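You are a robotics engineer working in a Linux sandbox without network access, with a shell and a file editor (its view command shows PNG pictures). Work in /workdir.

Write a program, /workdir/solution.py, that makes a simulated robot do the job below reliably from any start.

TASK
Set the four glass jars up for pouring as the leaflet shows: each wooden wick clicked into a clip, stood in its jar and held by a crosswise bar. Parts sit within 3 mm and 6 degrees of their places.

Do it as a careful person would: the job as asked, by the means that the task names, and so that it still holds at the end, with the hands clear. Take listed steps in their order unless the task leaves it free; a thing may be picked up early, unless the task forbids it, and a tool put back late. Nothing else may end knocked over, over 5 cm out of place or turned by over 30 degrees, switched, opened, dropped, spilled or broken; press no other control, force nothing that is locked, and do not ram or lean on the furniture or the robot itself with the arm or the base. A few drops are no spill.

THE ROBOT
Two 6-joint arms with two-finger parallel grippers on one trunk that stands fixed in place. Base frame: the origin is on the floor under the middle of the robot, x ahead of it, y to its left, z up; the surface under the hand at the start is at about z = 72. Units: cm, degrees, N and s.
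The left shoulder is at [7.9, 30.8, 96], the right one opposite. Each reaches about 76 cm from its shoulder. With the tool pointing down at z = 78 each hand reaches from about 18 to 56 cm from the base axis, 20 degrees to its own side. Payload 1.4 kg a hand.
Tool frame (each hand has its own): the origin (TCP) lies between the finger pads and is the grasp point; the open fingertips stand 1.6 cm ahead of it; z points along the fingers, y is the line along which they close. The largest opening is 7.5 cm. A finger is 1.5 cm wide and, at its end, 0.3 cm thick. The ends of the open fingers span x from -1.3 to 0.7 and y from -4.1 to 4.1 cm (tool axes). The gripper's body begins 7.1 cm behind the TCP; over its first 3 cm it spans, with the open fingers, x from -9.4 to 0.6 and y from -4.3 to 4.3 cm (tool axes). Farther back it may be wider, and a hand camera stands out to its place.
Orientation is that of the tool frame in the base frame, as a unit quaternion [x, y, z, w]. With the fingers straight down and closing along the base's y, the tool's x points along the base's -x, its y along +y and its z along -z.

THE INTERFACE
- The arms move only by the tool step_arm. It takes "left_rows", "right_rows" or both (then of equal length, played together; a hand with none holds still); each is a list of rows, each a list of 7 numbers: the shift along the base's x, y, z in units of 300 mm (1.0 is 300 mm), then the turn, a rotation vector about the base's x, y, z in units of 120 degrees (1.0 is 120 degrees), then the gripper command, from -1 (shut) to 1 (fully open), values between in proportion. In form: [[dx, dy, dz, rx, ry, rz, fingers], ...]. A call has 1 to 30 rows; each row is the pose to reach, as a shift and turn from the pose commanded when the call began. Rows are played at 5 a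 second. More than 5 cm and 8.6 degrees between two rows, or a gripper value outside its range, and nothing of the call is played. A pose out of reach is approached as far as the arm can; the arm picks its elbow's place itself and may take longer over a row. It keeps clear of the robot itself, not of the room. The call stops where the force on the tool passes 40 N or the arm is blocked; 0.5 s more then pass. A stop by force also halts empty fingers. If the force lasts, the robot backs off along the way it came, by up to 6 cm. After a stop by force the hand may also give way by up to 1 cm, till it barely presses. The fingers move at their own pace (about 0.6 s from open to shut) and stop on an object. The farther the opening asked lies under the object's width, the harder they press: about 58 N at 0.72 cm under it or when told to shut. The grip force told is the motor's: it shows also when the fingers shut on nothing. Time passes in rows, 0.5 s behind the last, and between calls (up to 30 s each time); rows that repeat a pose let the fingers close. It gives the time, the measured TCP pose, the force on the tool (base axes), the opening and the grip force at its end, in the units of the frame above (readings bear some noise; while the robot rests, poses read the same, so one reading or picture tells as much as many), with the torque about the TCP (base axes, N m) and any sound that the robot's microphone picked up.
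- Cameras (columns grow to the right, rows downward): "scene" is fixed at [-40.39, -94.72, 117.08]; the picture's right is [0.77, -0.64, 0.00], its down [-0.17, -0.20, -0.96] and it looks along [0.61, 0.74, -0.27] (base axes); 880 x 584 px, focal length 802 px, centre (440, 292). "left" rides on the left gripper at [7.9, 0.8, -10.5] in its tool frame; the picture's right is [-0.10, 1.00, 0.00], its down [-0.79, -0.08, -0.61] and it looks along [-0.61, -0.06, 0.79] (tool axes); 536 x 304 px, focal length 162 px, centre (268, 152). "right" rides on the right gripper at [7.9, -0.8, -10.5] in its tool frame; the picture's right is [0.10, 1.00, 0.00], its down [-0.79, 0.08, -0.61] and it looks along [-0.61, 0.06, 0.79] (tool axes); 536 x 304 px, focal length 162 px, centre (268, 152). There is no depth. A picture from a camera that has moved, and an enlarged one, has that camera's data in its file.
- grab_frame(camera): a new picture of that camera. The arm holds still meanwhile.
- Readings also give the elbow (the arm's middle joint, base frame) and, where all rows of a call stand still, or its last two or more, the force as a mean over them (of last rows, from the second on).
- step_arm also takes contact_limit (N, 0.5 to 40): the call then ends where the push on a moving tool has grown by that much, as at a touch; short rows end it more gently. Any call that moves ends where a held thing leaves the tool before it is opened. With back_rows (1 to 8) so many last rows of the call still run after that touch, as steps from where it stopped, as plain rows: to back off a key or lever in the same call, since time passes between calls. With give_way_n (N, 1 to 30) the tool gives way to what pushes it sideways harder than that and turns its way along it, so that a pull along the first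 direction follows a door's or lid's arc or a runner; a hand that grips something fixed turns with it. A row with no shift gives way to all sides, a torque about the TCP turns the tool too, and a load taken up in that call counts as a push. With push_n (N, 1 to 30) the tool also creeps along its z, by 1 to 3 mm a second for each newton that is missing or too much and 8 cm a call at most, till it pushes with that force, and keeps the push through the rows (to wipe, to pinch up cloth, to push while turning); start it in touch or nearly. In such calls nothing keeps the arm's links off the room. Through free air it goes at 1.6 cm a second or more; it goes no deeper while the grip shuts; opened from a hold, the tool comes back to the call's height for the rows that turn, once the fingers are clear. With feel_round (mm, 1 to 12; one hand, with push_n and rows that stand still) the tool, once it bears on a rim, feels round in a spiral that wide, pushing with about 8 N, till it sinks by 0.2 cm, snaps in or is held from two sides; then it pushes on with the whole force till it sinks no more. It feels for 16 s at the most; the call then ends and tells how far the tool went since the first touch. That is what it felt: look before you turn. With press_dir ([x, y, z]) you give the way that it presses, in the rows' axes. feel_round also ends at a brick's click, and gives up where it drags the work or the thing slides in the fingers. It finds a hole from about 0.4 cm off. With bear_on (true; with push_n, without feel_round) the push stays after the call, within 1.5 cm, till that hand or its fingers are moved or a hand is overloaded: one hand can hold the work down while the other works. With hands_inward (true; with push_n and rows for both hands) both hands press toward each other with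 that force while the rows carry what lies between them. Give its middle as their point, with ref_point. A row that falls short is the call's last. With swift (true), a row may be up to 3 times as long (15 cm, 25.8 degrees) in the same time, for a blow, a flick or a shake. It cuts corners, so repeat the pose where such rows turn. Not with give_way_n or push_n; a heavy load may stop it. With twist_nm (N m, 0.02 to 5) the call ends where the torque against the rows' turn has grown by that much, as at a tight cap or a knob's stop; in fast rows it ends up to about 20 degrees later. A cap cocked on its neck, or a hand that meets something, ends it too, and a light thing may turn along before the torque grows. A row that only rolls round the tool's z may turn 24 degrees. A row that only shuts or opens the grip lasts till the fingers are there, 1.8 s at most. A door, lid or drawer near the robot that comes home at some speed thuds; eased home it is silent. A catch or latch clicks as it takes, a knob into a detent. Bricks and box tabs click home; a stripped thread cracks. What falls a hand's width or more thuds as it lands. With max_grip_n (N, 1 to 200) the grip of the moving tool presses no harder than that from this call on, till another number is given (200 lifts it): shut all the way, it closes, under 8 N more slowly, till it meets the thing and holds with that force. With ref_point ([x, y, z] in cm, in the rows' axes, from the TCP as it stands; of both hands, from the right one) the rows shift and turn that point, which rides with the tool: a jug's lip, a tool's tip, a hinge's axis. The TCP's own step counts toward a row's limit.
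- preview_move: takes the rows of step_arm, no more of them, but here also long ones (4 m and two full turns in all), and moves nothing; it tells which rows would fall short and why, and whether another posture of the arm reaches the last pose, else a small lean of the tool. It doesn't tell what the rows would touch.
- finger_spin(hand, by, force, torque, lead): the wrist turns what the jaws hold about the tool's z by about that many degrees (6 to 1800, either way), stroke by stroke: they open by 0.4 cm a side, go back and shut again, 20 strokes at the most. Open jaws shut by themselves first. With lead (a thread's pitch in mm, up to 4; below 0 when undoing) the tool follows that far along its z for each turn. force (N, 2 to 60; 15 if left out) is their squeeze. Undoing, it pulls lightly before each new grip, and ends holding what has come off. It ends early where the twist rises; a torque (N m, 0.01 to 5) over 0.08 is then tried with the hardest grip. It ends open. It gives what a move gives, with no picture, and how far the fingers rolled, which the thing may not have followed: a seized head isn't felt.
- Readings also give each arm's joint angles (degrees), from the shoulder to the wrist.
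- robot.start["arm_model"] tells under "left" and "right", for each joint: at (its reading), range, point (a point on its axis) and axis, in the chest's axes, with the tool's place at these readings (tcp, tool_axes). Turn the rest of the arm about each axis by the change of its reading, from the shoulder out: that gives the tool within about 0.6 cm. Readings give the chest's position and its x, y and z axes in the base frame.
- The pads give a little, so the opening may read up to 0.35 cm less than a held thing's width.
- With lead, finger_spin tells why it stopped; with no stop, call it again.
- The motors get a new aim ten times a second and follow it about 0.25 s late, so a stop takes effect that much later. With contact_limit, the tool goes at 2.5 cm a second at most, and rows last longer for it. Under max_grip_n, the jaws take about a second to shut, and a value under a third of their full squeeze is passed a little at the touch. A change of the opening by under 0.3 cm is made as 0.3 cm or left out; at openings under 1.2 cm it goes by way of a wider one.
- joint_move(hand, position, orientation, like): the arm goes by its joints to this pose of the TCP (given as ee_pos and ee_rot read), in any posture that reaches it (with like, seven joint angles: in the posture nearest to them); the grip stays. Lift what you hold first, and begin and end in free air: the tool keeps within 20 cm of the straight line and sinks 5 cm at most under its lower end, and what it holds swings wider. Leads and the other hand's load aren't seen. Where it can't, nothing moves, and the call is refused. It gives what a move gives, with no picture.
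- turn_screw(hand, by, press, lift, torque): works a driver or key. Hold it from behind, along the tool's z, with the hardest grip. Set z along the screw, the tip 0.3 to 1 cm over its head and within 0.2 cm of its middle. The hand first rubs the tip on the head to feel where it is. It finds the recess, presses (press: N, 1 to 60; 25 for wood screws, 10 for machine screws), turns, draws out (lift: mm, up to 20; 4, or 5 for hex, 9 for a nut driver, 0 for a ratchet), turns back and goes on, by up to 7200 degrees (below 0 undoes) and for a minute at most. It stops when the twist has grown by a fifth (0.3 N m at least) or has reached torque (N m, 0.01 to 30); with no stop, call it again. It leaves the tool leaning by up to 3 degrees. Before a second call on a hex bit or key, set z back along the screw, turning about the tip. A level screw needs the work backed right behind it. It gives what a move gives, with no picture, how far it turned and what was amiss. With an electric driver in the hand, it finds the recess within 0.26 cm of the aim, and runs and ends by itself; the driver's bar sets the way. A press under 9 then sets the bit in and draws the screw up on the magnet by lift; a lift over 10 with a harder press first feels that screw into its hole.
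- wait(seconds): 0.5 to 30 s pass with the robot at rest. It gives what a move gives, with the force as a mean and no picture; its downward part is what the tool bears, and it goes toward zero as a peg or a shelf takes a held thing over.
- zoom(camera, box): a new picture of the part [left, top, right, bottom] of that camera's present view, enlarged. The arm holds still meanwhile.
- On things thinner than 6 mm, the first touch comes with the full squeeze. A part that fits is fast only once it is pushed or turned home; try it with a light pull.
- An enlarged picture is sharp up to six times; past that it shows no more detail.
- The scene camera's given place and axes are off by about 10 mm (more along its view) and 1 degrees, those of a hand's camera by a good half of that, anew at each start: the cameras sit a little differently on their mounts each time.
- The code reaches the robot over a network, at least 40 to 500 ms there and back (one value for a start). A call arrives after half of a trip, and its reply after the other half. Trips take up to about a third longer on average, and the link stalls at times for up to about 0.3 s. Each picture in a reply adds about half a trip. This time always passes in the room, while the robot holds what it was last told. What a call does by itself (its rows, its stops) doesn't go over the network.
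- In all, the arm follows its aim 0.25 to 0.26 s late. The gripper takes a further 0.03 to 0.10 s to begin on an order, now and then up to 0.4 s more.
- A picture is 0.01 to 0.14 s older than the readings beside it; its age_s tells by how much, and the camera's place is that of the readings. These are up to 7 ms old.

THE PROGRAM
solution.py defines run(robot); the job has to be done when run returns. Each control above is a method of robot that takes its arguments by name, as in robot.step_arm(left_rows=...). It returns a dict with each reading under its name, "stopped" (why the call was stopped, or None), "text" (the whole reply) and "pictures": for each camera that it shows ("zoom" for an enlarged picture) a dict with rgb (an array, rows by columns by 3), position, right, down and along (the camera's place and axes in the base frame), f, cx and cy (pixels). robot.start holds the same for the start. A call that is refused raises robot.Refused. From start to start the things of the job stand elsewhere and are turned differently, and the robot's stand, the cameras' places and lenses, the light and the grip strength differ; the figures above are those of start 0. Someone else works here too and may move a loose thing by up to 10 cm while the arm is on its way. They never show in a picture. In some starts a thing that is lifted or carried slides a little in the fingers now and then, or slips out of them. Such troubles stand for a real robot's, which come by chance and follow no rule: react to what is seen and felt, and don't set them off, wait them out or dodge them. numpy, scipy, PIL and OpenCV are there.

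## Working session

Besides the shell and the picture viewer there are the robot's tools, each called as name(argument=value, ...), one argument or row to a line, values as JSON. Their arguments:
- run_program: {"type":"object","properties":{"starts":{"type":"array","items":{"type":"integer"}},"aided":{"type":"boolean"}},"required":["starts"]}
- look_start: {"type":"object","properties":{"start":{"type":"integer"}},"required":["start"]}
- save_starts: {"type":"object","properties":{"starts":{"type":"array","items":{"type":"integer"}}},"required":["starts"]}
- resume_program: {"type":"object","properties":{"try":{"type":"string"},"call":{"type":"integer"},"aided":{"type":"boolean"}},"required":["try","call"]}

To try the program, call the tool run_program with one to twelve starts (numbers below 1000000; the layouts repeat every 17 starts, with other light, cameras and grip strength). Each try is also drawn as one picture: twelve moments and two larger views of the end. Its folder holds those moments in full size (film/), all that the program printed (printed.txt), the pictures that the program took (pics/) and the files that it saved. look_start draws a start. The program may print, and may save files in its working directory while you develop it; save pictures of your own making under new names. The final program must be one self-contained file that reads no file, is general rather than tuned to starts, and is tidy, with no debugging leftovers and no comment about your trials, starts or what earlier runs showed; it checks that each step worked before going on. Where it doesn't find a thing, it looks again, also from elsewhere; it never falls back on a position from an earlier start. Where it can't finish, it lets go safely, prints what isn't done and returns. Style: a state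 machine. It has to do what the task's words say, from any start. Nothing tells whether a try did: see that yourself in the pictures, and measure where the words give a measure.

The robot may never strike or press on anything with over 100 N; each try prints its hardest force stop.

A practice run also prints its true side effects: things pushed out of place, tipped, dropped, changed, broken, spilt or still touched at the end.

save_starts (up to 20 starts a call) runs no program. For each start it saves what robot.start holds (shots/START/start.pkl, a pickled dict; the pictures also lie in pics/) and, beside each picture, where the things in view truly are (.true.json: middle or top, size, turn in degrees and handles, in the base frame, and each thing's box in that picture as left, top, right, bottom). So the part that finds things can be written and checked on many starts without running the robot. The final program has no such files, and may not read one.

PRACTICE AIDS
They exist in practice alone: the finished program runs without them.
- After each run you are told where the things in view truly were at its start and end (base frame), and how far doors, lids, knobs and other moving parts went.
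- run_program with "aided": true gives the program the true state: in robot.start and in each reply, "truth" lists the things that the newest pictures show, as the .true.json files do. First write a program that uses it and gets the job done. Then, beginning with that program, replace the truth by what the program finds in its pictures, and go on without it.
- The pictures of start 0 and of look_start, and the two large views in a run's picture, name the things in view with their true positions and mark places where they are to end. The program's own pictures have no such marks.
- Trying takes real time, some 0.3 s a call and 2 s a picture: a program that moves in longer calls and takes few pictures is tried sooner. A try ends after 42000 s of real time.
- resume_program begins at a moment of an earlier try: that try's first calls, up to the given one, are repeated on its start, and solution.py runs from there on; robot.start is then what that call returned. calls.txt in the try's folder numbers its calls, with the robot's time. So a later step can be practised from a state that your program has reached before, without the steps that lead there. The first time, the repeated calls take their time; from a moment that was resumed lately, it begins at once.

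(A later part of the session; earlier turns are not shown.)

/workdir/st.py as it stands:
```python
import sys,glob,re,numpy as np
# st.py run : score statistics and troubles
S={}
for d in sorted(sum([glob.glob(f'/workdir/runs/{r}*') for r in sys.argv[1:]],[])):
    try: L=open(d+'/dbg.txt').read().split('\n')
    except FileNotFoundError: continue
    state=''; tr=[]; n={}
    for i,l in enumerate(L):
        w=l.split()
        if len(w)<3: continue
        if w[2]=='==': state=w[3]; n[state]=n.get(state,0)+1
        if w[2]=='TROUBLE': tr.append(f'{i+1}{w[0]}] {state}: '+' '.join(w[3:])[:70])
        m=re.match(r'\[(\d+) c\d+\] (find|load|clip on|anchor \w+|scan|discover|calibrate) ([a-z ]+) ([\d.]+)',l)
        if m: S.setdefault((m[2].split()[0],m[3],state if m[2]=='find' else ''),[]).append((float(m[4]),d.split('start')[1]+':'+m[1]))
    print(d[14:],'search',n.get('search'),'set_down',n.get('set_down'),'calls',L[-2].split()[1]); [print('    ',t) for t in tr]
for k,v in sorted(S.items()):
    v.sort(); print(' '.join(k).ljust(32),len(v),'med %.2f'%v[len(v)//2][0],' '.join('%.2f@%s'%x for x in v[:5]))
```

run_program(
  starts=[36,37,38,39,40,42,43,45],
)

```text
start 36: the program ran to its end; ended at 1181 s after 751 calls; force stops 0; side effects: none; picture: runs/024_start36/film.png
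truly, at the start (base frame, cm): pouring jig middle [44.2, 8.1, 73.4], turned 99.0 degrees; glass jar middle [41.9, 43.6, 75.8], turned -90.0 degrees; wick clip middle [47.1, -15.6, 73.4], turned -1.0 degrees; centring bar middle [38.8, -15.4, 73.6], turned -1.0 degrees; glass jar middle [41.9, 34.4, 75.8], turned -90.0 degrees; wick clip middle [47.0, -21.0, 73.4], turned -1.0 degrees; centring bar middle [38.7, -20.8, 73.6], turned -1.0 degrees; glass jar middle [49.4, 35.4, 75.8], turned 14.0 degrees; wick clip middle [46.9, -26.4, 73.4], turned -1.0 degrees; centring bar middle [38.6, -26.2, 73.6], turned -1.0 degrees; glass jar middle [51.1, 43.6, 75.8], turned -90.0 degrees; wick clip middle [51.8, -39.3, 72.6], turned 40.0 degrees; centring bar middle [38.5, -31.6, 73.6], turned -1.0 degrees; wooden wick middle [53.1, -15.6, 77.5], turned -1.0 degrees; wooden wick middle [53.0, -21.2, 77.5], turned -1.0 degrees; wooden wick middle [52.9, -26.4, 77.5], turned -1.0 degrees
truly, at the end (base frame, cm): pouring jig middle [44.2, 8.1, 73.4], turned 99.0 degrees; glass jar middle [43.4, 12.1, 76.4], turned 179.0 degrees; wick clip middle [42.2, 20.1, 74.1], turned 9.0 degrees; centring bar middle [42.2, 20.1, 79.9], turned 9.0 degrees; glass jar middle [44.8, 4.1, 76.4], turned -80.0 degrees; wick clip middle [43.4, 12.0, 74.1], turned 10.0 degrees; centring bar middle [43.6, 12.0, 79.9], turned -171.0 degrees; glass jar middle [46.1, -4.0, 76.4], turned -57.0 degrees; wick clip middle [44.8, 4.1, 74.1], turned 9.0 degrees; centring bar middle [44.7, 4.2, 79.9], turned 9.0 degrees; glass jar middle [42.1, 20.2, 76.4], turned -121.0 degrees; wick clip middle [46.2, -4.0, 74.2], turned 9.0 degrees; centring bar middle [46.2, -4.1, 79.9], turned 9.0 degrees; wooden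 wick middle [42.2, 20.1, 78.4], turned 9.0 degrees; wooden wick middle [43.4, 12.0, 78.4], turned 9.0 degrees; wooden wick middle [44.8, 4.1, 78.4], turned 9.0 degrees
the bar does not sit right
all four jars are set up

start 37: the program ran to its end; ended at 2607 s after 1501 calls; force stops 0; side effects: none; picture: runs/024_start37/film.png
truly, at the start (base frame, cm): pouring jig middle [36.9, 12.2, 73.4], turned -91.0 degrees; glass jar middle [31.9, 48.6, 75.8], turned -90.0 degrees; wick clip middle [40.1, -12.9, 73.4], turned -111.0 degrees; centring bar middle [29.7, -11.4, 73.6], turned 0.0 degrees; glass jar middle [31.9, 39.4, 75.8], turned -90.0 degrees; wick clip middle [38.0, -16.8, 73.4], turned 0.0 degrees; centring bar middle [29.7, -16.8, 73.6], turned 0.0 degrees; glass jar middle [40.9, 40.6, 75.8], turned -78.0 degrees; wick clip middle [39.8, -24.5, 73.4], turned 72.0 degrees; centring bar middle [29.7, -22.2, 73.6], turned 0.0 degrees; glass jar middle [41.1, 48.6, 75.8], turned -90.0 degrees; wick clip middle [36.1, -32.6, 72.6], turned 124.0 degrees; centring bar middle [26.8, -29.2, 73.2], turned -15.0 degrees; wooden wick middle [44.0, -11.3, 77.5], turned 0.0 degrees; wooden wick middle [44.0, -16.9, 77.5], turned 0.0 degrees; wooden wick middle [44.0, -22.1, 77.5], turned 0.0 degrees
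truly, at the end (base frame, cm): pouring jig middle [36.9, 12.2, 73.4], turned -91.0 degrees; glass jar middle [36.6, 16.7, 76.9], turned -169.0 degrees; wick clip middle [36.6, 0.0, 74.1], turned 179.0 degrees; centring bar middle [33.8, -11.7, 73.9], turned 10.0 degrees; glass jar middle [37.1, 24.5, 76.4], turned -113.0 degrees; wick clip middle [36.6, 17.5, 74.5], turned 10.0 degrees; centring bar middle [29.7, -16.8, 73.6], turned 0.0 degrees; glass jar middle [36.6, -0.1, 76.4], turned 180.0 degrees; wick clip middle [37.9, -23.9, 73.4], turned 73.0 degrees; centring bar middle [29.7, -22.2, 73.6], turned 0.0 degrees; glass jar middle [36.8, 8.0, 76.4], turned -93.0 degrees; wick clip middle [37.0, 8.0, 74.1], turned 178.0 degrees; centring bar middle [26.8, -29.2, 73.2], turned -15.0 degrees; wooden wick middle [35.9, 18.2, 78.6], turned 10.0 degrees; wooden wick middle [37.0, 8.0, 78.4], turned -2.0 degrees; wooden wick middle [36.6, 0.0, 78.4], turned -1.0 degrees
the wick did not click
the mat is not seen where it was
the mat is not seen where it was
the mat is not seen where it was
the mat is not seen where it was
the mat is not seen where it was
the mat is not seen where it was
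the mat is not seen where it was
the mat is not seen where it was
the mat is not seen where it was
the mat is not seen where it was
the mat is not seen where it was
the mat is not seen where it was
the mat is not seen where it was
the mat is not seen where it was
the mat is not seen where it was
the mat is not seen where it was
the mat is not seen where it was
the mat is not seen where it was
the mat is not seen where it was
the wick did not click
the wick did not click
the wick did not click
a bar is not where it was
the bar does not sit right
the fingers did not shut on the bar
the bar does not come down on the table
the wick does not stand ready for its bar
a clipped wick is not where it was
the bar does not go down to its place
the wick does not stand ready for its bar
the fingers did not shut on the bar
a bar is not where it was
a bar is not where it was
a bar is not where it was
a bar is not where it was
row 11 steps farther than a row can; nothing moved
row 11 steps farther than a row can; nothing moved
row 11 steps farther than a row can; nothing moved
row 11 steps farther than a row can; nothing moved
row 11 steps farther than a row can; nothing moved
row 11 steps farther than a row can; nothing moved
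row 11 steps farther than a row can; nothing moved
row 11 steps farther than a row can; nothing moved
row 11 steps farther than a row can; nothing moved
row 11 steps farther than a row can; nothing moved
row 11 steps farther than a row can; nothing moved
not done: clipped wick at pocket 1, clipped wick at pocket 2, bar at pocket 1, bar at pocket 2, bar at pocket 3, bar at pocket 4

start 38: the program ran to its end; ended at 758 s after 695 calls; force stops 0; side effects: none; picture: runs/024_start38/film.png
truly, at the start (base frame, cm): pouring jig middle [45.7, 9.0, 73.4], turned -96.0 degrees; glass jar middle [43.1, 42.9, 75.8], turned 100.0 degrees; wick clip middle [48.8, -14.5, 73.4], turned 108.0 degrees; centring bar middle [34.4, -13.7, 73.2], turned -16.0 degrees; glass jar middle [41.9, 34.4, 75.8], turned -90.0 degrees; wick clip middle [46.7, -20.9, 73.4], turned -3.0 degrees; centring bar middle [38.5, -20.4, 73.6], turned -3.0 degrees; glass jar middle [51.1, 34.4, 75.8], turned -90.0 degrees; wick clip middle [46.4, -26.3, 73.4], turned -3.0 degrees; centring bar middle [38.1, -25.8, 73.6], turned -3.0 degrees; glass jar middle [51.1, 43.6, 75.8], turned -90.0 degrees; wick clip middle [46.9, -32.7, 73.4], turned 31.0 degrees; centring bar middle [40.4, -34.7, 73.2], turned 138.0 degrees; wooden wick middle [53.1, -15.7, 77.5], turned -3.0 degrees; wooden wick middle [52.7, -21.3, 77.5], turned -3.0 degrees; wooden wick middle [52.4, -26.5, 77.5], turned -3.0 degrees
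truly, at the end (base frame, cm): pouring jig middle [45.7, 9.0, 73.4], turned -96.0 degrees; glass jar middle [45.2, 4.9, 76.4], turned 51.0 degrees; wick clip middle [44.5, -3.2, 74.1], turned -6.0 degrees; centring bar middle [46.1, 13.2, 79.9], turned -6.0 degrees; glass jar middle [37.6, 27.2, 76.0], turned -48.0 degrees; wick clip middle [46.2, 13.1, 74.1], turned -7.0 degrees; centring bar middle [44.5, -3.1, 79.9], turned -6.0 degrees; glass jar middle [44.4, -3.2, 76.4], turned -139.0 degrees; wick clip middle [45.2, 5.0, 74.2], turned -6.0 degrees; centring bar middle [38.2, -25.8, 73.6], turned -3.0 degrees; glass jar middle [46.2, 13.2, 76.4], turned -99.0 degrees; wick clip middle [47.0, -32.7, 73.4], turned 31.0 degrees; centring bar middle [45.2, 5.1, 79.9], turned 174.0 degrees; wooden wick middle [46.2, 13.1, 78.4], turned -7.0 degrees; wooden wick middle [45.2, 5.0, 78.4], turned -6.0 degrees; wooden wick middle [44.5, -3.2, 78.4], turned -6.0 degrees
the left arm stopped: stopped in row 12 (left hand): the held thing left the tool; the commanded pose is now the measured one
a jar is not where it was
not done: jar at pocket 1, clipped wick at pocket 1, bar at pocket 1

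start 39: the program ran to its end; ended at 1309 s after 848 calls; force stops 0; side effects: none; picture: runs/024_start39/film.png
truly, at the start (base frame, cm): pouring jig middle [48.7, 27.9, 73.4], turned -90.0 degrees; glass jar middle [41.9, 63.6, 75.8], turned -90.0 degrees; wick clip middle [46.2, 5.0, 73.4], turned 153.0 degrees; centring bar middle [39.7, 3.6, 73.6], turned 0.0 degrees; glass jar middle [43.0, 55.1, 75.8], turned 52.0 degrees; wick clip middle [50.3, -0.8, 73.4], turned 110.0 degrees; centring bar middle [39.7, -1.8, 73.6], turned 0.0 degrees; glass jar middle [51.1, 54.4, 75.8], turned -90.0 degrees; wick clip middle [47.4, -8.6, 73.4], turned 136.0 degrees; centring bar middle [39.7, -7.2, 73.6], turned 0.0 degrees; glass jar middle [51.1, 63.6, 75.8], turned -90.0 degrees; wick clip middle [50.7, -17.9, 72.6], turned -78.0 degrees; centring bar middle [35.3, -15.1, 73.2], turned 179.0 degrees; wooden wick middle [54.0, 3.7, 77.5], turned 0.0 degrees; wooden wick middle [54.0, -1.9, 77.5], turned 0.0 degrees; wooden wick middle [54.0, -7.1, 77.5], turned 0.0 degrees
truly, at the end (base frame, cm): pouring jig middle [48.7, 27.9, 73.4], turned -90.0 degrees; glass jar middle [48.6, 32.0, 76.4], turned -91.0 degrees; wick clip middle [48.7, 40.2, 74.1], turned -180.0 degrees; centring bar middle [48.7, 40.1, 79.9], turned 0.0 degrees; glass jar middle [48.7, 23.7, 76.4], turned 31.0 degrees; wick clip middle [48.8, 32.0, 74.1], turned 180.0 degrees; centring bar middle [48.7, 32.0, 79.9], turned 0.0 degrees; glass jar middle [48.7, 15.6, 76.4], turned -125.0 degrees; wick clip middle [49.4, 14.8, 74.6], turned -161.0 degrees; centring bar middle [48.8, 23.7, 79.9], turned 0.0 degrees; glass jar middle [48.7, 40.1, 76.4], turned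 -131.0 degrees; wick clip middle [48.8, 23.7, 74.1], turned -180.0 degrees; centring bar middle [50.3, 16.7, 79.9], turned -156.0 degrees; wooden wick middle [48.7, 40.2, 78.4], turned 0.0 degrees; wooden wick middle [48.8, 32.0, 78.4], turned 0.0 degrees; wooden wick middle [50.0, 16.1, 78.6], turned 18.0 degrees
the wick did not click
the jig is not seen where it was
the bar does not sit right
a bar is not where it was
not done: clipped wick at pocket 4, bar at pocket 4

start 40: the program ran to its end; ended at 2123 s after 1734 calls; force stops 0; side effects: none; picture: runs/024_start40/film.png
truly, at the start (base frame, cm): pouring jig middle [43.5, 24.9, 73.4], turned -61.0 degrees; glass jar middle [41.9, 58.6, 75.8], turned -90.0 degrees; wick clip middle [46.4, 0.6, 73.4], turned 160.0 degrees; centring bar middle [39.7, -1.4, 73.6], turned 0.0 degrees; glass jar middle [41.9, 49.4, 75.8], turned -90.0 degrees; wick clip middle [46.4, -8.4, 73.4], turned -135.0 degrees; centring bar middle [39.7, -6.8, 73.6], turned 0.0 degrees; glass jar middle [51.1, 49.4, 75.8], turned -90.0 degrees; wick clip middle [48.0, -12.2, 73.4], turned 0.0 degrees; centring bar middle [39.7, -12.2, 73.6], turned 0.0 degrees; glass jar middle [51.1, 58.6, 75.8], turned -90.0 degrees; wick clip middle [44.1, -24.3, 72.6], turned 71.0 degrees; centring bar middle [36.4, -19.6, 73.2], turned -22.0 degrees; wooden wick middle [54.0, -1.3, 77.5], turned 0.0 degrees; wooden wick middle [54.0, -6.9, 77.5], turned 0.0 degrees; wooden wick middle [54.0, -12.1, 77.5], turned 0.0 degrees
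truly, at the end (base frame, cm): pouring jig middle [43.5, 24.9, 73.4], turned -61.0 degrees; glass jar middle [41.5, 28.4, 76.4], turned -99.0 degrees; wick clip middle [37.6, -5.5, 73.4], turned 29.0 degrees; centring bar middle [38.9, -1.1, 73.6], turned 0.0 degrees; glass jar middle [45.5, 21.2, 76.4], turned -179.0 degrees; wick clip middle [45.5, 21.2, 74.1], turned -151.0 degrees; centring bar middle [41.4, 28.4, 79.9], turned 29.0 degrees; glass jar middle [49.5, 14.1, 76.4], turned -119.0 degrees; wick clip middle [41.5, 28.5, 74.1], turned -151.0 degrees; centring bar middle [45.5, 21.1, 79.9], turned 29.0 degrees; glass jar middle [37.5, 35.6, 76.4], turned -58.0 degrees; wick clip middle [49.4, 14.0, 74.1], turned -151.0 degrees; centring bar middle [49.4, 14.1, 79.9], turned 29.0 degrees; wooden wick middle [37.6, -5.5, 77.7], turned -151.0 degrees; wooden wick middle [41.5, 28.5, 78.4], turned -151.0 degrees; wooden wick middle [45.5, 21.2, 78.4], turned 29.0 degrees
the wick did not click
a clip is not where it was
the mat is not seen where it was
the mat is not seen where it was
the wick did not click
the mat is not seen where it was
the mat is not seen where it was
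the mat is not seen where it was
not done: clipped wick at pocket 1, bar at pocket 1

start 42: the program ran to its end; ended at 1000 s after 753 calls; force stops 0; side effects: none; picture: runs/024_start42/film.png
truly, at the start (base frame, cm): pouring jig middle [46.3, 14.7, 73.4], turned -82.0 degrees; glass jar middle [41.6, 48.5, 75.8], turned -88.0 degrees; wick clip middle [48.0, -9.4, 73.4], turned 17.0 degrees; centring bar middle [34.2, -11.3, 73.2], turned 21.0 degrees; glass jar middle [41.9, 39.3, 75.8], turned -88.0 degrees; wick clip middle [46.0, -15.4, 73.4], turned -89.0 degrees; centring bar middle [39.7, -16.8, 73.6], turned 0.0 degrees; glass jar middle [51.1, 39.6, 75.8], turned -88.0 degrees; wick clip middle [48.0, -22.2, 73.4], turned 0.0 degrees; centring bar middle [39.7, -22.2, 73.6], turned 0.0 degrees; glass jar middle [49.2, 47.4, 75.8], turned 75.0 degrees; wick clip middle [38.2, -34.6, 72.6], turned -44.0 degrees; centring bar middle [39.7, -27.6, 73.6], turned 0.0 degrees; wooden wick middle [54.0, -11.3, 77.5], turned 0.0 degrees; wooden wick middle [54.0, -16.9, 77.5], turned 0.0 degrees; wooden wick middle [54.0, -22.1, 77.5], turned 0.0 degrees
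truly, at the end (base frame, cm): pouring jig middle [46.3, 14.7, 73.4], turned -82.0 degrees; glass jar middle [44.6, 26.8, 76.4], turned -116.0 degrees; wick clip middle [44.7, 26.8, 74.1], turned 7.0 degrees; centring bar middle [45.8, 18.7, 79.9], turned 7.0 degrees; glass jar middle [46.8, 10.6, 76.4], turned 164.0 degrees; wick clip middle [46.9, 10.7, 74.2], turned -173.0 degrees; centring bar middle [44.7, 26.9, 79.9], turned -173.0 degrees; glass jar middle [47.9, 2.5, 76.4], turned -96.0 degrees; wick clip middle [45.8, 18.7, 74.1], turned -173.0 degrees; centring bar middle [46.9, 10.4, 79.9], turned 7.0 degrees; glass jar middle [45.7, 18.7, 76.4], turned 46.0 degrees; wick clip middle [48.0, 2.5, 74.1], turned 8.0 degrees; centring bar middle [48.0, 2.5, 79.9], turned 8.0 degrees; wooden wick middle [44.7, 26.8, 78.4], turned 7.0 degrees; wooden wick middle [45.8, 18.7, 78.4], turned -173.0 degrees; wooden wick middle [46.9, 10.6, 78.4], turned 7.0 degrees
a clip is not where it was
a bar is not where it was
all four jars are set up

start 43: the program ran to its end; ended at 622 s after 567 calls; force stops 0; side effects: none; picture: runs/024_start43/film.png
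truly, at the start (base frame, cm): pouring jig middle [39.9, 16.9, 73.4], turned -98.0 degrees; glass jar middle [36.9, 53.6, 75.8], turned -90.0 degrees; wick clip middle [43.0, -6.4, 73.4], turned 0.0 degrees; centring bar middle [34.7, -6.4, 73.6], turned 0.0 degrees; glass jar middle [36.9, 44.4, 75.8], turned -90.0 degrees; wick clip middle [44.2, -12.9, 73.4], turned -48.0 degrees; centring bar middle [31.0, -12.5, 73.2], turned 4.0 degrees; glass jar middle [46.1, 44.4, 75.8], turned -90.0 degrees; wick clip middle [43.0, -17.2, 73.4], turned 0.0 degrees; centring bar middle [34.7, -17.2, 73.6], turned 0.0 degrees; glass jar middle [46.1, 53.6, 75.8], turned -90.0 degrees; wick clip middle [36.6, -28.6, 72.6], turned -12.0 degrees; centring bar middle [28.1, -26.4, 72.8], turned -84.0 degrees; wooden wick middle [49.0, -6.3, 77.5], turned 0.0 degrees; wooden wick middle [49.0, -11.9, 77.5], turned 0.0 degrees; wooden wick middle [49.0, -17.1, 77.5], turned 0.0 degrees
truly, at the end (base frame, cm): pouring jig middle [39.9, 16.9, 73.4], turned -98.0 degrees; glass jar middle [40.6, 20.9, 76.4], turned -156.0 degrees; wick clip middle [39.4, 12.7, 74.1], turned -8.0 degrees; centring bar middle [34.7, -6.4, 73.6], turned 0.0 degrees; glass jar middle [39.3, 12.8, 76.4], turned -76.0 degrees; wick clip middle [40.5, 21.0, 74.1], turned -7.0 degrees; centring bar middle [31.0, -12.5, 73.2], turned 4.0 degrees; glass jar middle [38.1, 4.7, 76.4], turned -137.0 degrees; wick clip middle [38.3, 4.7, 74.1], turned -8.0 degrees; centring bar middle [34.7, -17.2, 73.6], turned 0.0 degrees; glass jar middle [43.8, 42.8, 75.6], turned -90.0 degrees; wick clip middle [36.6, -28.6, 72.6], turned -12.0 degrees; centring bar middle [28.1, -26.4, 72.8], turned -84.0 degrees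; wooden wick middle [40.5, 21.0, 78.4], turned -8.0 degrees; wooden wick middle [39.4, 12.7, 78.4], turned -8.0 degrees; wooden wick middle [38.3, 4.7, 78.4], turned -8.0 degrees
the left arm stopped: stopped in row 9 (left hand): the held thing left the tool; the commanded pose is now the measured one
the fingers did not shut on the bar
row 8 steps farther than a row can; nothing moved
row 8 steps farther than a row can; nothing moved
row 8 steps farther than a row can; nothing moved
row 8 steps farther than a row can; nothing moved
row 8 steps farther than a row can; nothing moved
row 8 steps farther than a row can; nothing moved
row 8 steps farther than a row can; nothing moved
row 8 steps farther than a row can; nothing moved
row 8 steps farther than a row can; nothing moved
row 8 steps farther than a row can; nothing moved
row 8 steps farther than a row can; nothing moved
row 8 steps farther than a row can; nothing moved
row 8 steps farther than a row can; nothing moved
row 8 steps farther than a row can; nothing moved
row 8 steps farther than a row can; nothing moved
row 8 steps farther than a row can; nothing moved
row 8 steps farther than a row can; nothing moved
row 8 steps farther than a row can; nothing moved
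row 8 steps farther than a row can; nothing moved
row 8 steps farther than a row can; nothing moved
row 8 steps farther than a row can; nothing moved
not done: jar at pocket 1, clipped wick at pocket 1, bar at pocket 1, bar at pocket 2, bar at pocket 3, bar at pocket 4

start 45: the program ran to its end; ended at 915 s after 701 calls; force stops 0; side effects: none; picture: runs/024_start45/film.png
truly, at the start (base frame, cm): pouring jig middle [41.3, 17.0, 73.4], turned -83.0 degrees; glass jar middle [36.9, 53.6, 75.8], turned -90.0 degrees; wick clip middle [42.9, -5.3, 73.4], turned 51.0 degrees; centring bar middle [32.9, -6.5, 73.6], turned 1.0 degrees; glass jar middle [36.9, 44.4, 75.8], turned -90.0 degrees; wick clip middle [41.3, -11.7, 73.4], turned 1.0 degrees; centring bar middle [33.0, -11.9, 73.6], turned 1.0 degrees; glass jar middle [46.1, 44.4, 75.8], turned -90.0 degrees; wick clip middle [41.4, -17.1, 73.4], turned 1.0 degrees; centring bar middle [33.1, -17.3, 73.6], turned 1.0 degrees; glass jar middle [46.1, 53.6, 75.8], turned -90.0 degrees; wick clip middle [41.7, -20.6, 73.4], turned 87.0 degrees; centring bar middle [33.4, -26.8, 73.2], turned -162.0 degrees; wooden wick middle [47.2, -6.0, 77.5], turned 1.0 degrees; wooden wick middle [47.3, -11.6, 77.5], turned 1.0 degrees; wooden wick middle [47.4, -16.8, 77.5], turned 1.0 degrees
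truly, at the end (base frame, cm): pouring jig middle [41.3, 17.0, 73.4], turned -83.0 degrees; glass jar middle [40.8, 21.1, 76.4], turned -162.0 degrees; wick clip middle [40.0, 29.2, 74.1], turned 7.0 degrees; centring bar middle [39.8, 29.2, 79.9], turned 7.0 degrees; glass jar middle [41.9, 12.9, 76.4], turned -122.0 degrees; wick clip middle [40.8, 21.1, 74.1], turned 7.0 degrees; centring bar middle [40.8, 21.1, 79.9], turned 7.0 degrees; glass jar middle [42.8, 4.8, 76.4], turned -123.0 degrees; wick clip middle [42.9, 4.8, 74.1], turned 7.0 degrees; centring bar middle [41.9, 12.7, 79.9], turned 7.0 degrees; glass jar middle [39.8, 29.2, 76.4], turned -123.0 degrees; wick clip middle [41.9, 12.9, 74.2], turned 8.0 degrees; centring bar middle [42.9, 4.8, 79.9], turned -173.0 degrees; wooden wick middle [40.0, 29.2, 78.4], turned 7.0 degrees; wooden wick middle [40.8, 21.1, 78.4], turned 7.0 degrees; wooden wick middle [41.9, 12.8, 78.4], turned 7.0 degrees
a clip is not where it was
all four jars are set up
```

```bash
cd /workdir && ls && wc -l src/*.py && python3 st.py 024 2>&1 | head -150
```

```text
__pycache__
an_ident.py
an_ident2.py
an_kin.py
an_kin2.py
an_kin3.py
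an_move.py
build.sh
dev.py
dm.py
dz.py
ed.py
f_fing.py
f_fing2.py
f_fing3.py
f_jar.py
f_jig.py
f_jig2.py
f_parts.py
f_rack.py
lay.py
mont.py
old
ov.py
pics
plan_test.py
runs
scan_test.py
sheet.py
shots
solution.py
src
st.py
start0
t1.py
t2.py
v
   188 src/arm.py
    30 src/dbg.py
   142 src/geo.py
   103 src/hand.py
   542 src/job.py
   262 src/models.py
   264 src/scene.py
   230 src/shape.py
   184 src/sight.py
    17 src/t_hyst.py
    32 src/t_ident.py
    18 src/t_j4.py
    22 src/t_kin.py
    50 src/t_move.py
    39 src/t_pics.py
    29 src/t_pics2.py
    20 src/t_snap.py
    26 src/t_survey.py
    68 src/t_wick.py
    58 src/view.py
  2324 total
024_start36 search 5 set_down 2 calls c751]
     814[271] inspect: the bar does not sit right
024_start37 search 24 set_down 23 calls c1489]
     300[106] click: the wick did not click
     406[137] set_down: the mat is not seen where it was
     428[145] set_down: the mat is not seen where it was
     450[153] set_down: the mat is not seen where it was
     472[161] set_down: the mat is not seen where it was
     494[169] set_down: the mat is not seen where it was
     516[177] set_down: the mat is not seen where it was
     538[185] set_down: the mat is not seen where it was
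     560[193] set_down: the mat is not seen where it was
     582[201] set_down: the mat is not seen where it was
     606[210] set_down: the mat is not seen where it was
     628[218] set_down: the mat is not seen where it was
     650[226] set_down: the mat is not seen where it was
     672[234] set_down: the mat is not seen where it was
     694[242] set_down: the mat is not seen where it was
     716[250] set_down: the mat is not seen where it was
     738[258] set_down: the mat is not seen where it was
     760[266] set_down: the mat is not seen where it was
     782[274] set_down: the mat is not seen where it was
     804[282] set_down: the mat is not seen where it was
     914[316] click: the wick did not click
     1021[345] click: the wick did not click
     1087[363] click: the wick did not click
     1448[465] fetch: a bar is not where it was
     1616[500] inspect: the bar does not sit right
     1648[506] fetch: the fingers did not shut on the bar
     1704[519] set_down: the bar does not come down on the table
     1720[523] install: the wick does not stand ready for its bar
     1751[533] fetch: a clipped wick is not where it was
     2146[679] install: the bar does not go down to its place
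     2161[683] install: the wick does not stand ready for its bar
     2323[725] fetch: the fingers did not shut on the bar
     2334[727] fetch: a bar is not where it was
     2374[741] fetch: a bar is not where it was
     2426[755] fetch: a bar is not where it was
     2473[768] fetch: a bar is not where it was
     2507[776] fetch: row 11 steps farther than a row can; nothing moved
     2509[776] recover: row 11 steps farther than a row can; nothing moved
     2511[776] recover: row 11 steps farther than a row can; nothing moved
     2513[776] recover: row 11 steps farther than a row can; nothing moved
     2515[776] recover: row 11 steps farther than a row can; nothing moved
     2517[776] recover: row 11 steps farther than a row can; nothing moved
     2519[776] recover: row 11 steps farther than a row can; nothing moved
     2521[776] recover: row 11 steps farther than a row can; nothing moved
     2523[776] recover: row 11 steps farther than a row can; nothing moved
     2525[776] recover: row 11 steps farther than a row can; nothing moved
     2527[776] recover: row 11 steps farther than a row can; nothing moved
024_start38 search 21 set_down 1 calls c695]
     121[43] install: the left arm stopped: stopped in row 12 (left hand): the held thing le
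     296[138] fetch: a jar is not where it was
024_start39 search 17 set_down 2 calls c848]
     512[174] click: the wick did not click
     1041[341] install: the jig is not seen where it was
     1132[362] inspect: the bar does not sit right
     1143[364] fetch: a bar is not where it was
024_start40 search 10 set_down 12 calls c1734]
     524[169] click: the wick did not click
     568[183] click: a clip is not where it was
     930[307] click: the mat is not seen where it was
     947[313] click: the mat is not seen where it was
     1094[353] click: the wick did not click
     1107[358] click: the mat is not seen where it was
     1124[364] click: the mat is not seen where it was
     1141[370] click: the mat is not seen where it was
024_start42 search 7 set_down 4 calls c753]
     731[239] click: a clip is not where it was
     846[277] fetch: a bar is not where it was
024_start43 search 20 set_down 1 calls c545]
     218[79] install: the left arm stopped: stopped in row 9 (left hand): the held thing lef
     757[318] fetch: the fingers did not shut on the bar
     804[328] fetch: row 8 steps farther than a row can; nothing moved
     806[328] recover: row 8 steps farther than a row can; nothing moved
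     808[328] recover: row 8 steps farther than a row can; nothing moved
     810[328] recover: row 8 steps farther than a row can; nothing moved
     812[328] recover: row 8 steps farther than a row can; nothing moved
     814[328] recover: row 8 steps farther than a row can; nothing moved
     816[328] recover: row 8 steps farther than a row can; nothing moved
     818[328] recover: row 8 steps farther than a row can; nothing moved
     820[328] recover: row 8 steps farther than a row can; nothing moved
     822[328] recover: row 8 steps farther than a row can; nothing moved
     824[328] recover: row 8 steps farther than a row can; nothing moved
     826[328] recover: row 8 steps farther than a row can; nothing moved
     828[328] recover: row 8 steps farther than a row can; nothing moved
     830[328] recover: row 8 steps farther than a row can; nothing moved
     832[328] recover: row 8 steps farther than a row can; nothing moved
     834[328] recover: row 8 steps farther than a row can; nothing moved
     836[328] recover: row 8 steps farther than a row can; nothing moved
     838[328] recover: row 8 steps farther than a row can; nothing moved
     840[328] recover: row 8 steps farther than a row can; nothing moved
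     842[328] recover: row 8 steps farther than a row can; nothing moved
     844[328] recover: row 8 steps farther than a row can; nothing moved
024_start45 search 5 set_down 2 calls c701]
     617[207] click: a clip is not where it was
anchor jig                       897 med 0.73 0.48@39:341 0.58@37:726 0.61@43:169 0.62@43:117 0.63@36:270
anchor mat                       440 med 0.67 0.37@42:306 0.49@37:185 0.49@37:226 0.49@37:266 0.50@37:177
calibrate left                   8 med 0.79 0.76@43:0 0.78@36:0 0.78@38:0 0.78@42:0 0.79@37:0
calibrate right                  8 med 0.79 0.69@40:1 0.75@37:1 0.76@36:1 0.76@38:1 0.79@39:1
clip clipped wick                67 med 0.69 0.62@36:128 0.63@37:399 0.63@40:411 0.63@42:165 0.63@43:208
clip wick                        44 med 0.23 0.16@37:366 0.17@37:319 0.17@40:172 0.17@40:368 0.19@40:130
discover jig                     8 med 0.78 0.67@43:1 0.69@36:1 0.77@40:1 0.77@45:1 0.78@37:1
discover mat                     8 med 0.70 0.60@40:2 0.66@37:2 0.68@42:2 0.69@45:2 0.70@38:2
find bar fetch                   189 med 0.76 0.00@37:768 0.18@42:277 0.24@37:755 0.28@37:465 0.34@37:741
find bar inspect                 32 med 0.68 0.29@39:362 0.60@36:287 0.60@36:317 0.62@45:313 0.63@36:271
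find bar review                  57 med 0.71 0.57@36:368 0.59@45:357 0.60@36:366 0.60@36:369 0.60@45:358
find bar search                  7 med 0.31 0.22@37:729 0.26@37:743 0.27@37:730 0.31@39:392 0.36@42:279
find bar set_down                13 med 0.83 0.68@37:531 0.69@36:300 0.74@42:275 0.78@37:692 0.81@40:521
find clip click                  443 med 0.71 0.17@40:183 0.18@42:239 0.28@45:207 0.59@40:327 0.60@40:338
find clip fetch                  3 med 0.73 0.72@37:418 0.73@37:416 0.75@37:417
find clip set_down               1 med 0.70 0.70@37:425
find clipped wick fetch          71 med 0.71 0.47@37:533 0.62@36:124 0.62@43:258 0.64@42:160 0.64@43:260
find clipped wick inspect        66 med 0.62 0.46@36:288 0.50@39:300 0.52@42:332 0.53@39:283 0.53@42:305
find clipped wick install        35 med 0.63 0.35@37:523 0.57@36:277 0.59@36:307 0.59@45:287 0.59@45:305
find clipped wick review         67 med 0.63 0.00@40:510 0.00@40:569 0.00@40:624 0.00@40:679 0.00@40:740
find clipped wick search         2 med 0.42 0.31@37:535 0.42@37:536
find clipped wick set_down       13 med 0.69 0.60@40:201 0.62@40:404 0.63@40:249 0.67@45:120 0.67@45:163
find jar fetch                   96 med 0.80 0.36@38:138 0.71@43:21 0.73@36:39 0.73@39:21 0.74@36:19
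find jar inspect                 30 med 0.80 0.71@43:49 0.72@36:69 0.72@43:31 0.73@42:49 0.73@42:88
find jar search                  12 med 0.24 0.18@43:125 0.20@43:81 0.21@43:155 0.22@43:110 0.24@38:46
load bar                         149 med 0.75 0.47@39:360 0.59@36:357 0.64@36:348 0.65@37:530 0.65@38:377
load clip                        3 med 0.77 0.76@37:419 0.77@37:424 0.80@37:421
load clipped wick                296 med 0.70 0.58@40:396 0.58@43:271 0.59@40:398 0.59@43:275 0.60@36:140
load jar                         92 med 0.79 0.44@38:43 0.65@36:62 0.69@39:24 0.70@36:24 0.72@45:24
load wick                        138 med 0.71 0.49@40:355 0.49@40:357 0.50@40:354 0.50@40:378 0.54@40:176
scan bar                         130 med 0.73 0.56@39:413 0.56@39:413 0.57@37:735 0.58@37:639 0.58@40:190
scan clip                        85 med 0.67 0.57@36:215 0.57@37:632 0.57@37:632 0.57@37:749 0.57@40:10
scan clipped wick                2 med 0.61 0.60@37:541 0.61@37:541
scan jar                         99 med 0.79 0.56@38:175 0.57@38:107 0.57@38:153 0.57@38:196 0.58@38:107
scan wick                        10 med 0.67 0.60@37:542 0.60@37:542 0.61@37:542 0.64@37:542 0.64@37:542
```

```bash
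cd /workdir && cat src/geo.py src/arm.py
```

```text
import math
from collections import Counter
from contextlib import suppress
from dataclasses import dataclass, field, replace

import cv2
import numpy as np
from scipy import linalg, ndimage
from scipy.spatial import ConvexHull
from scipy.spatial.transform import Rotation

X, Y, Z = np.eye(3)


def unit(v):
    v = np.asarray(v, float)
    return v / max(np.linalg.norm(v), 1e-12)


def rot(vector):
    """Rotation matrix of a rotation vector (radians)."""
    return cv2.Rodrigues(np.asarray(vector, float))[0]


def rot_vector(matrix):
    return Rotation.from_matrix(matrix).as_rotvec()


def turn(axis, degrees):
    return rot(np.asarray(axis, float) * math.radians(degrees))


def pose(rotation=None, place=(0, 0, 0)):
    result = np.eye(4)
    if rotation is not None:
        result[:3, :3] = rotation
    result[:3, 3] = place
    return result


def shift(x, y, z):
    return pose(None, (x, y, z))


def inverse(t):
    return pose(t[:3, :3].T, -t[:3, :3].T @ t[:3, 3])


def apply(t, points):
    return np.asarray(points, float) @ t[:3, :3].T + t[:3, 3]


def gap(a, b):
    """Shift (cm) and turn (radians) from pose a to pose b, in the outer axes."""
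    return np.r_[b[:3, 3] - a[:3, 3], rot_vector(b[:3, :3] @ a[:3, :3].T)]


def moved(t, step):
    return pose(rot(step[3:]) @ t[:3, :3], t[:3, 3] + step[:3])


def raised(t, height):
    return shift(0, 0, height) @ t


def tilt(t):
    """How far a pose's z axis leans from the vertical, in degrees."""
    return math.degrees(math.acos(np.clip(t[2, 2], -1, 1)))


def upright(x, y, z, yaw):
    return pose(turn(Z, yaw), (x, y, z))


def apart(a, b):
    """The level distance between two poses."""
    return float(np.linalg.norm(a[:2, 3] - b[:2, 3]))


def heading(t):
    return math.degrees(math.atan2(t[1, 0], t[0, 0]))


def wrap(angle, period=360.0):
    return (angle + period / 2) % period - period / 2


DOWN = np.diag([-1.0, 1.0, -1.0])


def tool_axes(yaw=0.0, lean=0.0):
    """Fingers down, leaning outward by lean about their closing line, then turned by yaw."""
    return turn(Z, yaw) @ turn(Y, -lean) @ DOWN


class Chain:
    """Kinematics of one arm, in the base frame; angles in radians."""
    USED = [0, 1, 3, 4, 5, 6]
    REST = np.radians([0, 45, 80, 50, 90, 0])

    def __init__(self, start, side):
        model = start["arm_model"][side]
        chest = pose(np.array(start["chest axes"], float).T, start["chest position"])
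        self.home = np.radians(model["at"])[self.USED]
        self.limits = np.radians(model["range"])[self.USED]
        self.points = apply(chest, np.array(model["point"])[self.USED])
        self.axes = np.array([unit(chest[:3, :3] @ model["axis"][i]) for i in self.USED])
        axes = Rotation.from_matrix(np.array(model["tool_axes"]).T).as_matrix()
        self.tool = chest @ pose(axes, model["tcp"])
        self.tool[:3, :3] = Rotation.from_matrix(self.tool[:3, :3]).as_matrix()

    def state(self, q):
        """Tool pose, Jacobian and the joints' places at the angles q."""
        r, p = np.eye(3), np.zeros(3)
        axes, points = np.empty((6, 3)), np.empty((6, 3))
        for i in range(6):
            axes[i], points[i] = r @ self.axes[i], r @ self.points[i] + p
            r = r @ rot(self.axes[i] * (q[i] - self.home[i]))
            p = points[i] - r @ self.points[i]
        tool = pose(r, p) @ self.tool
        return tool, np.vstack([np.cross(axes, tool[:3, 3] - points).T, axes.T]), points

    def forward(self, q):
        return self.state(q)[0]

    def solve(self, goal, q):
        """Joint angles near q for the goal pose, and what is left over (cm)."""
        q = np.array(q, float)
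        weight = np.array([1, 1, 1, 20, 20, 20.0])
        for _ in range(40):
            tool, jacobian, _ = self.state(q)
            error = gap(tool, goal) * weight
            left = np.linalg.norm(error)
            if left < 1e-4:
                break
            j = jacobian * weight[:, None]
            step = np.linalg.solve(j.T @ j + np.eye(6) * min(left, 4.0), j.T @ error)
            step *= min(1.0, 0.4 / max(np.abs(step).max(), 1e-9))
            q = np.clip(q + step, self.limits[:, 0], self.limits[:, 1])
            if np.abs(step).max() < 1e-5:
                break
        return q, left


class Trouble(Exception):
    """A step did not come out as it should."""


class Slip(Trouble):
    """The held thing has left the fingers."""


class Astray(Trouble):
    """The jig or the mat is not seen where it was."""

    def __init__(self, base):
        super().__init__(f"the {base.kind.name} is not seen where it was")
        self.base = base


class Arm:
    """One arm. Its soft joints stick, so every move is led by the joints' friction."""
    LEADS = np.radians([[0.38, 0.8, 0.8, 0.5, 0.8, 0.75], [-0.36, -1.9, -0.75, -0.95, -0.7, -0.76]])
    STIFFNESS = np.array([80.0, 80.0, 80.0, 40.0, 10.0, 10.0])
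    LEAST = np.radians([0.03, 0.05, 0.05, 0.05, 0.05, 0.1])
    BACK = math.radians(0.6)
    FULL = 7.5

    def __init__(self, robot, side):
        self.robot, self.side = robot, side
        self.chain = Chain(robot.start, side)
        self.leads, self.wrist_lead = self.LEADS.copy(), math.radians(-1.1)
        self.offset, self.twist = np.zeros(3), np.zeros(3)
        self.read(robot.start)
        self.aim_q = self.q.copy()
        self.opening, self.heard = self.FULL, ""

    def read(self, reply):
        side = self.side
        seen = pose(Rotation.from_quat(reply[side + "_ee_rot"]).as_matrix(), reply[side + "_ee_pos"])
        q = np.radians(reply[side + "_joint angles"])[Chain.USED]
        tool, jacobian, _ = self.chain.state(q)
        weight = np.array([1 / 0.012] * 3 + [1 / 0.0008] * 3)
        a = np.vstack([jacobian * weight[:, None], np.eye(6) / 0.0006])
        self.q = q + np.linalg.lstsq(a, np.r_[gap(tool, seen) * weight, np.zeros(6)], rcond=None)[0]
        self.width = reply[side + "_width"]
        self.force = np.array(reply[side + "_contact_force"], float)  #D

    def fix(self, q):
        """How far the true pose of the tool lies from the one that the angles q tell."""
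        return np.r_[self.offset, self.chain.state(q)[1][3:, 3:] @ self.twist]

    def place_at(self, q):
        return moved(self.chain.forward(q), self.fix(q))

    @property
    def place(self):
        return self.place_at(self.q)

    def mend(self, place):
        """The tool is now known to stand at this pose."""
        tool, jacobian, _ = self.chain.state(self.q)
        step = gap(tool, place)
        self.offset, self.twist = step[:3], np.linalg.solve(jacobian[3:, 3:], step[3:])

    def solve(self, goal, q=None):
        if q is None:
            q = self.chain.solve(goal, Chain.REST)[0]
        return self.chain.solve(moved(goal, -self.fix(q)), q)

    def play(self, aims, opening=None, **options):
        """Play a list of joint aims, one a row."""
        self.opening = self.opening if opening is None else opening
        grip = np.clip(2 * self.opening / self.FULL - 1, -1, 1)
        steps, last = [], self.aim_q
        for q in aims:
            step = gap(self.chain.forward(last), self.chain.forward(q))
            parts = int(max(np.linalg.norm(step[:3]) / 4.4, np.linalg.norm(step[3:]) / 0.13)) + 1
            steps += [last + (q - last) * part / parts for part in range(1, parts + 1)]
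            last = q
        self.heard = ""
        for first in range(0, len(steps), 30):
            origin, batch = self.chain.forward(self.aim_q), steps[first:first + 30]
            rows = [np.r_[gap(origin, self.chain.forward(q)) / np.repeat([30, math.radians(120)], 3), grip] for q in batch]
            reply = self.robot.step_arm(**{self.side + "_rows": np.array(rows).tolist()}, **options)
            self.read(reply)
            self.heard += str(reply.get("heard") or "")
            self.aim_q = self.q.copy() if reply["stopped"] else batch[-1]
            if reply["stopped"]:
                trouble = Slip if "left the tool" in reply["stopped"] else Trouble
                raise trouble(f"the {self.side} arm stopped: {reply['stopped']}")

    def line(self, goals, speed):
        """Joint angles, one set a row, along straight lines through the goals."""
        path, first = [], self.q
        for goal in goals:
            last = self.solve(goal, self.solve(goal)[0])[0]
            start = self.place_at(first)
            way = goal[:3, 3] - start[:3, 3]
            length = max(np.linalg.norm(way), np.abs(last - first).max() * 22)
            count = max(2, math.ceil(length / speed * 6.5))
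            for s in np.arange(1, count + 1) / count:
                s = 0.5 * s + 0.5 * s * s * (3 - 2 * s)
                q = first + (last - first) * s
                path.append(self.solve(pose(self.place_at(q)[:3, :3], start[:3, 3] + way * s), q)[0])
            first = last
        return path

    def lead(self, push):
        """How far the aims must lie off the joints to move them that way; 0 leaves a joint slack."""
        return self.leads.mean(0) + push * (self.leads[0] - self.leads[1]) / 2

    def learn(self, push, miss):
        for row, way in zip(self.leads, (1, -1)):
            row -= np.clip(miss, -0.008, 0.008) * np.where(push == way, 0.45, 0.1 * np.abs(push))
        self.leads = np.clip(self.leads, self.LEADS - 0.025, self.LEADS + 0.025)

    def follow(self, path, opening=None, free=True):
        """Lead the sticking joints along a path and leave them slack at its end; learn from free moves."""
        path = np.array([self.q] + list(path))
        push, aims, mark = np.zeros(6), [], path[0].copy()
        for i in range(1, len(path)):
            ahead = path[min(i + 1, len(path) - 1)] - mark
            going = np.abs(ahead) > self.LEAST
            push = np.where(going, np.sign(ahead), push)
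            mark = np.where(going, path[i], mark)
            if i == 1:
                aims.append(path[0] + self.lead(0.8 * push))
            aims.append(path[i] + self.lead(push))
        self.play(aims + [aims[-1], path[-1] + self.lead(0)], opening)
        note('  miss', np.degrees(self.q - path[-1]), push, gap(self.place_at(path[-1]), self.place)[:3], self.force)  #D
        if free:
            self.learn(push, self.q - path[-1])

    def go(self, *goals, speed=6.0, **options):
        self.follow(self.line(goals, speed), **options)

    def motions(self, point):
        """How a point that rides with the tool moves with each joint."""
        tool, jacobian, _ = self.chain.state(self.q)
        return jacobian[:3] + np.cross(jacobian[3:].T, tool[:3, :3] @ point).T

    def miss(self, point, target, landing):
        """How far a point of the tool lies beside the target: now, or once the shoulder has lowered it."""
        way = apply(self.place, point) - target
        arc = self.motions(point)[:, 1]
        return (way - arc * way[2] / arc[2] * landing)[:2]

    def trim(self, point, target, within, landing):
        """Bring a point of the tool over the target by the base joint and the wrist, which move finest.

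        The wrist jumps as it breaks loose, so it always backs off first and comes in from the same side.
        """
        base, wrist = np.eye(6)[[0, 3]]
        extra = 0.0
        for _ in range(4):
            motions, error = self.motions(point), self.miss(point, target, landing)
            if np.linalg.norm(error) < within:
                return
            flat = (motions[:2] - np.outer(motions[:2, 1], motions[2]) / motions[2, 1] * landing)[:, [0, 3]]
            steps = -np.linalg.solve(flat, error)
            swing, bend = steps * (np.abs(steps) * np.linalg.norm(flat, axis=0) > 0.6 * within)
            start, goal, way = self.q, self.q + swing * base + bend * wrist, np.sign(swing) * base
            extra *= extra * swing > 0
            back = start + self.lead(0.8 * way)
            if bend and bend > -self.BACK:
                back += wrist * (bend + self.BACK + self.lead(1.5)[3] - self.lead(0)[3])
            aim = goal + self.lead(way) + extra * base + bool(bend) * wrist * (self.wrist_lead - self.lead(0))
            self.play([back, back, aim, aim, goal + self.lead(0)])
            self.wrist_lead -= bool(bend) * 0.5 * np.clip(self.q[3] - goal[3], -0.007, 0.007)
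            extra += np.sign(swing) * math.radians(0.08) * (abs(self.q[0] - start[0]) < 0.3 * abs(swing))
            note('  trim', error, np.degrees([swing, bend]), np.degrees(self.q - start), np.degrees(self.wrist_lead))  #D

    def land(self, point, height, force=2.0):
        """Lower a point of the tool to a height by the shoulder alone, and on with a light force."""
        sink, shoulder = -self.motions(point)[2, 1], np.eye(6)[1]
        angle = max(apply(self.place, point)[2] - height, 0.0) / sink + sink / 100 / self.STIFFNESS[1] * force
        aims = [self.q + self.lead(shoulder) + shoulder * part for part in np.linspace(0, angle, 3 + int(angle / 0.006))]
        self.play(aims + aims[-1:])

    def bear(self, q, point, forces):
        """Press a point of the tool down, with one force a row. Only the shoulder is led; the rest stick."""
        each = -self.motions(point)[2] / 100 / self.STIFFNESS
        self.play([q + each * force + self.lead(np.eye(6)[1]) for force in forces])

    def relax(self):
        self.play([self.q + self.lead(0)] * 2)

    def grip(self, opening, rows=4, **options):
        self.play([self.aim_q] * rows, opening, **options)
```

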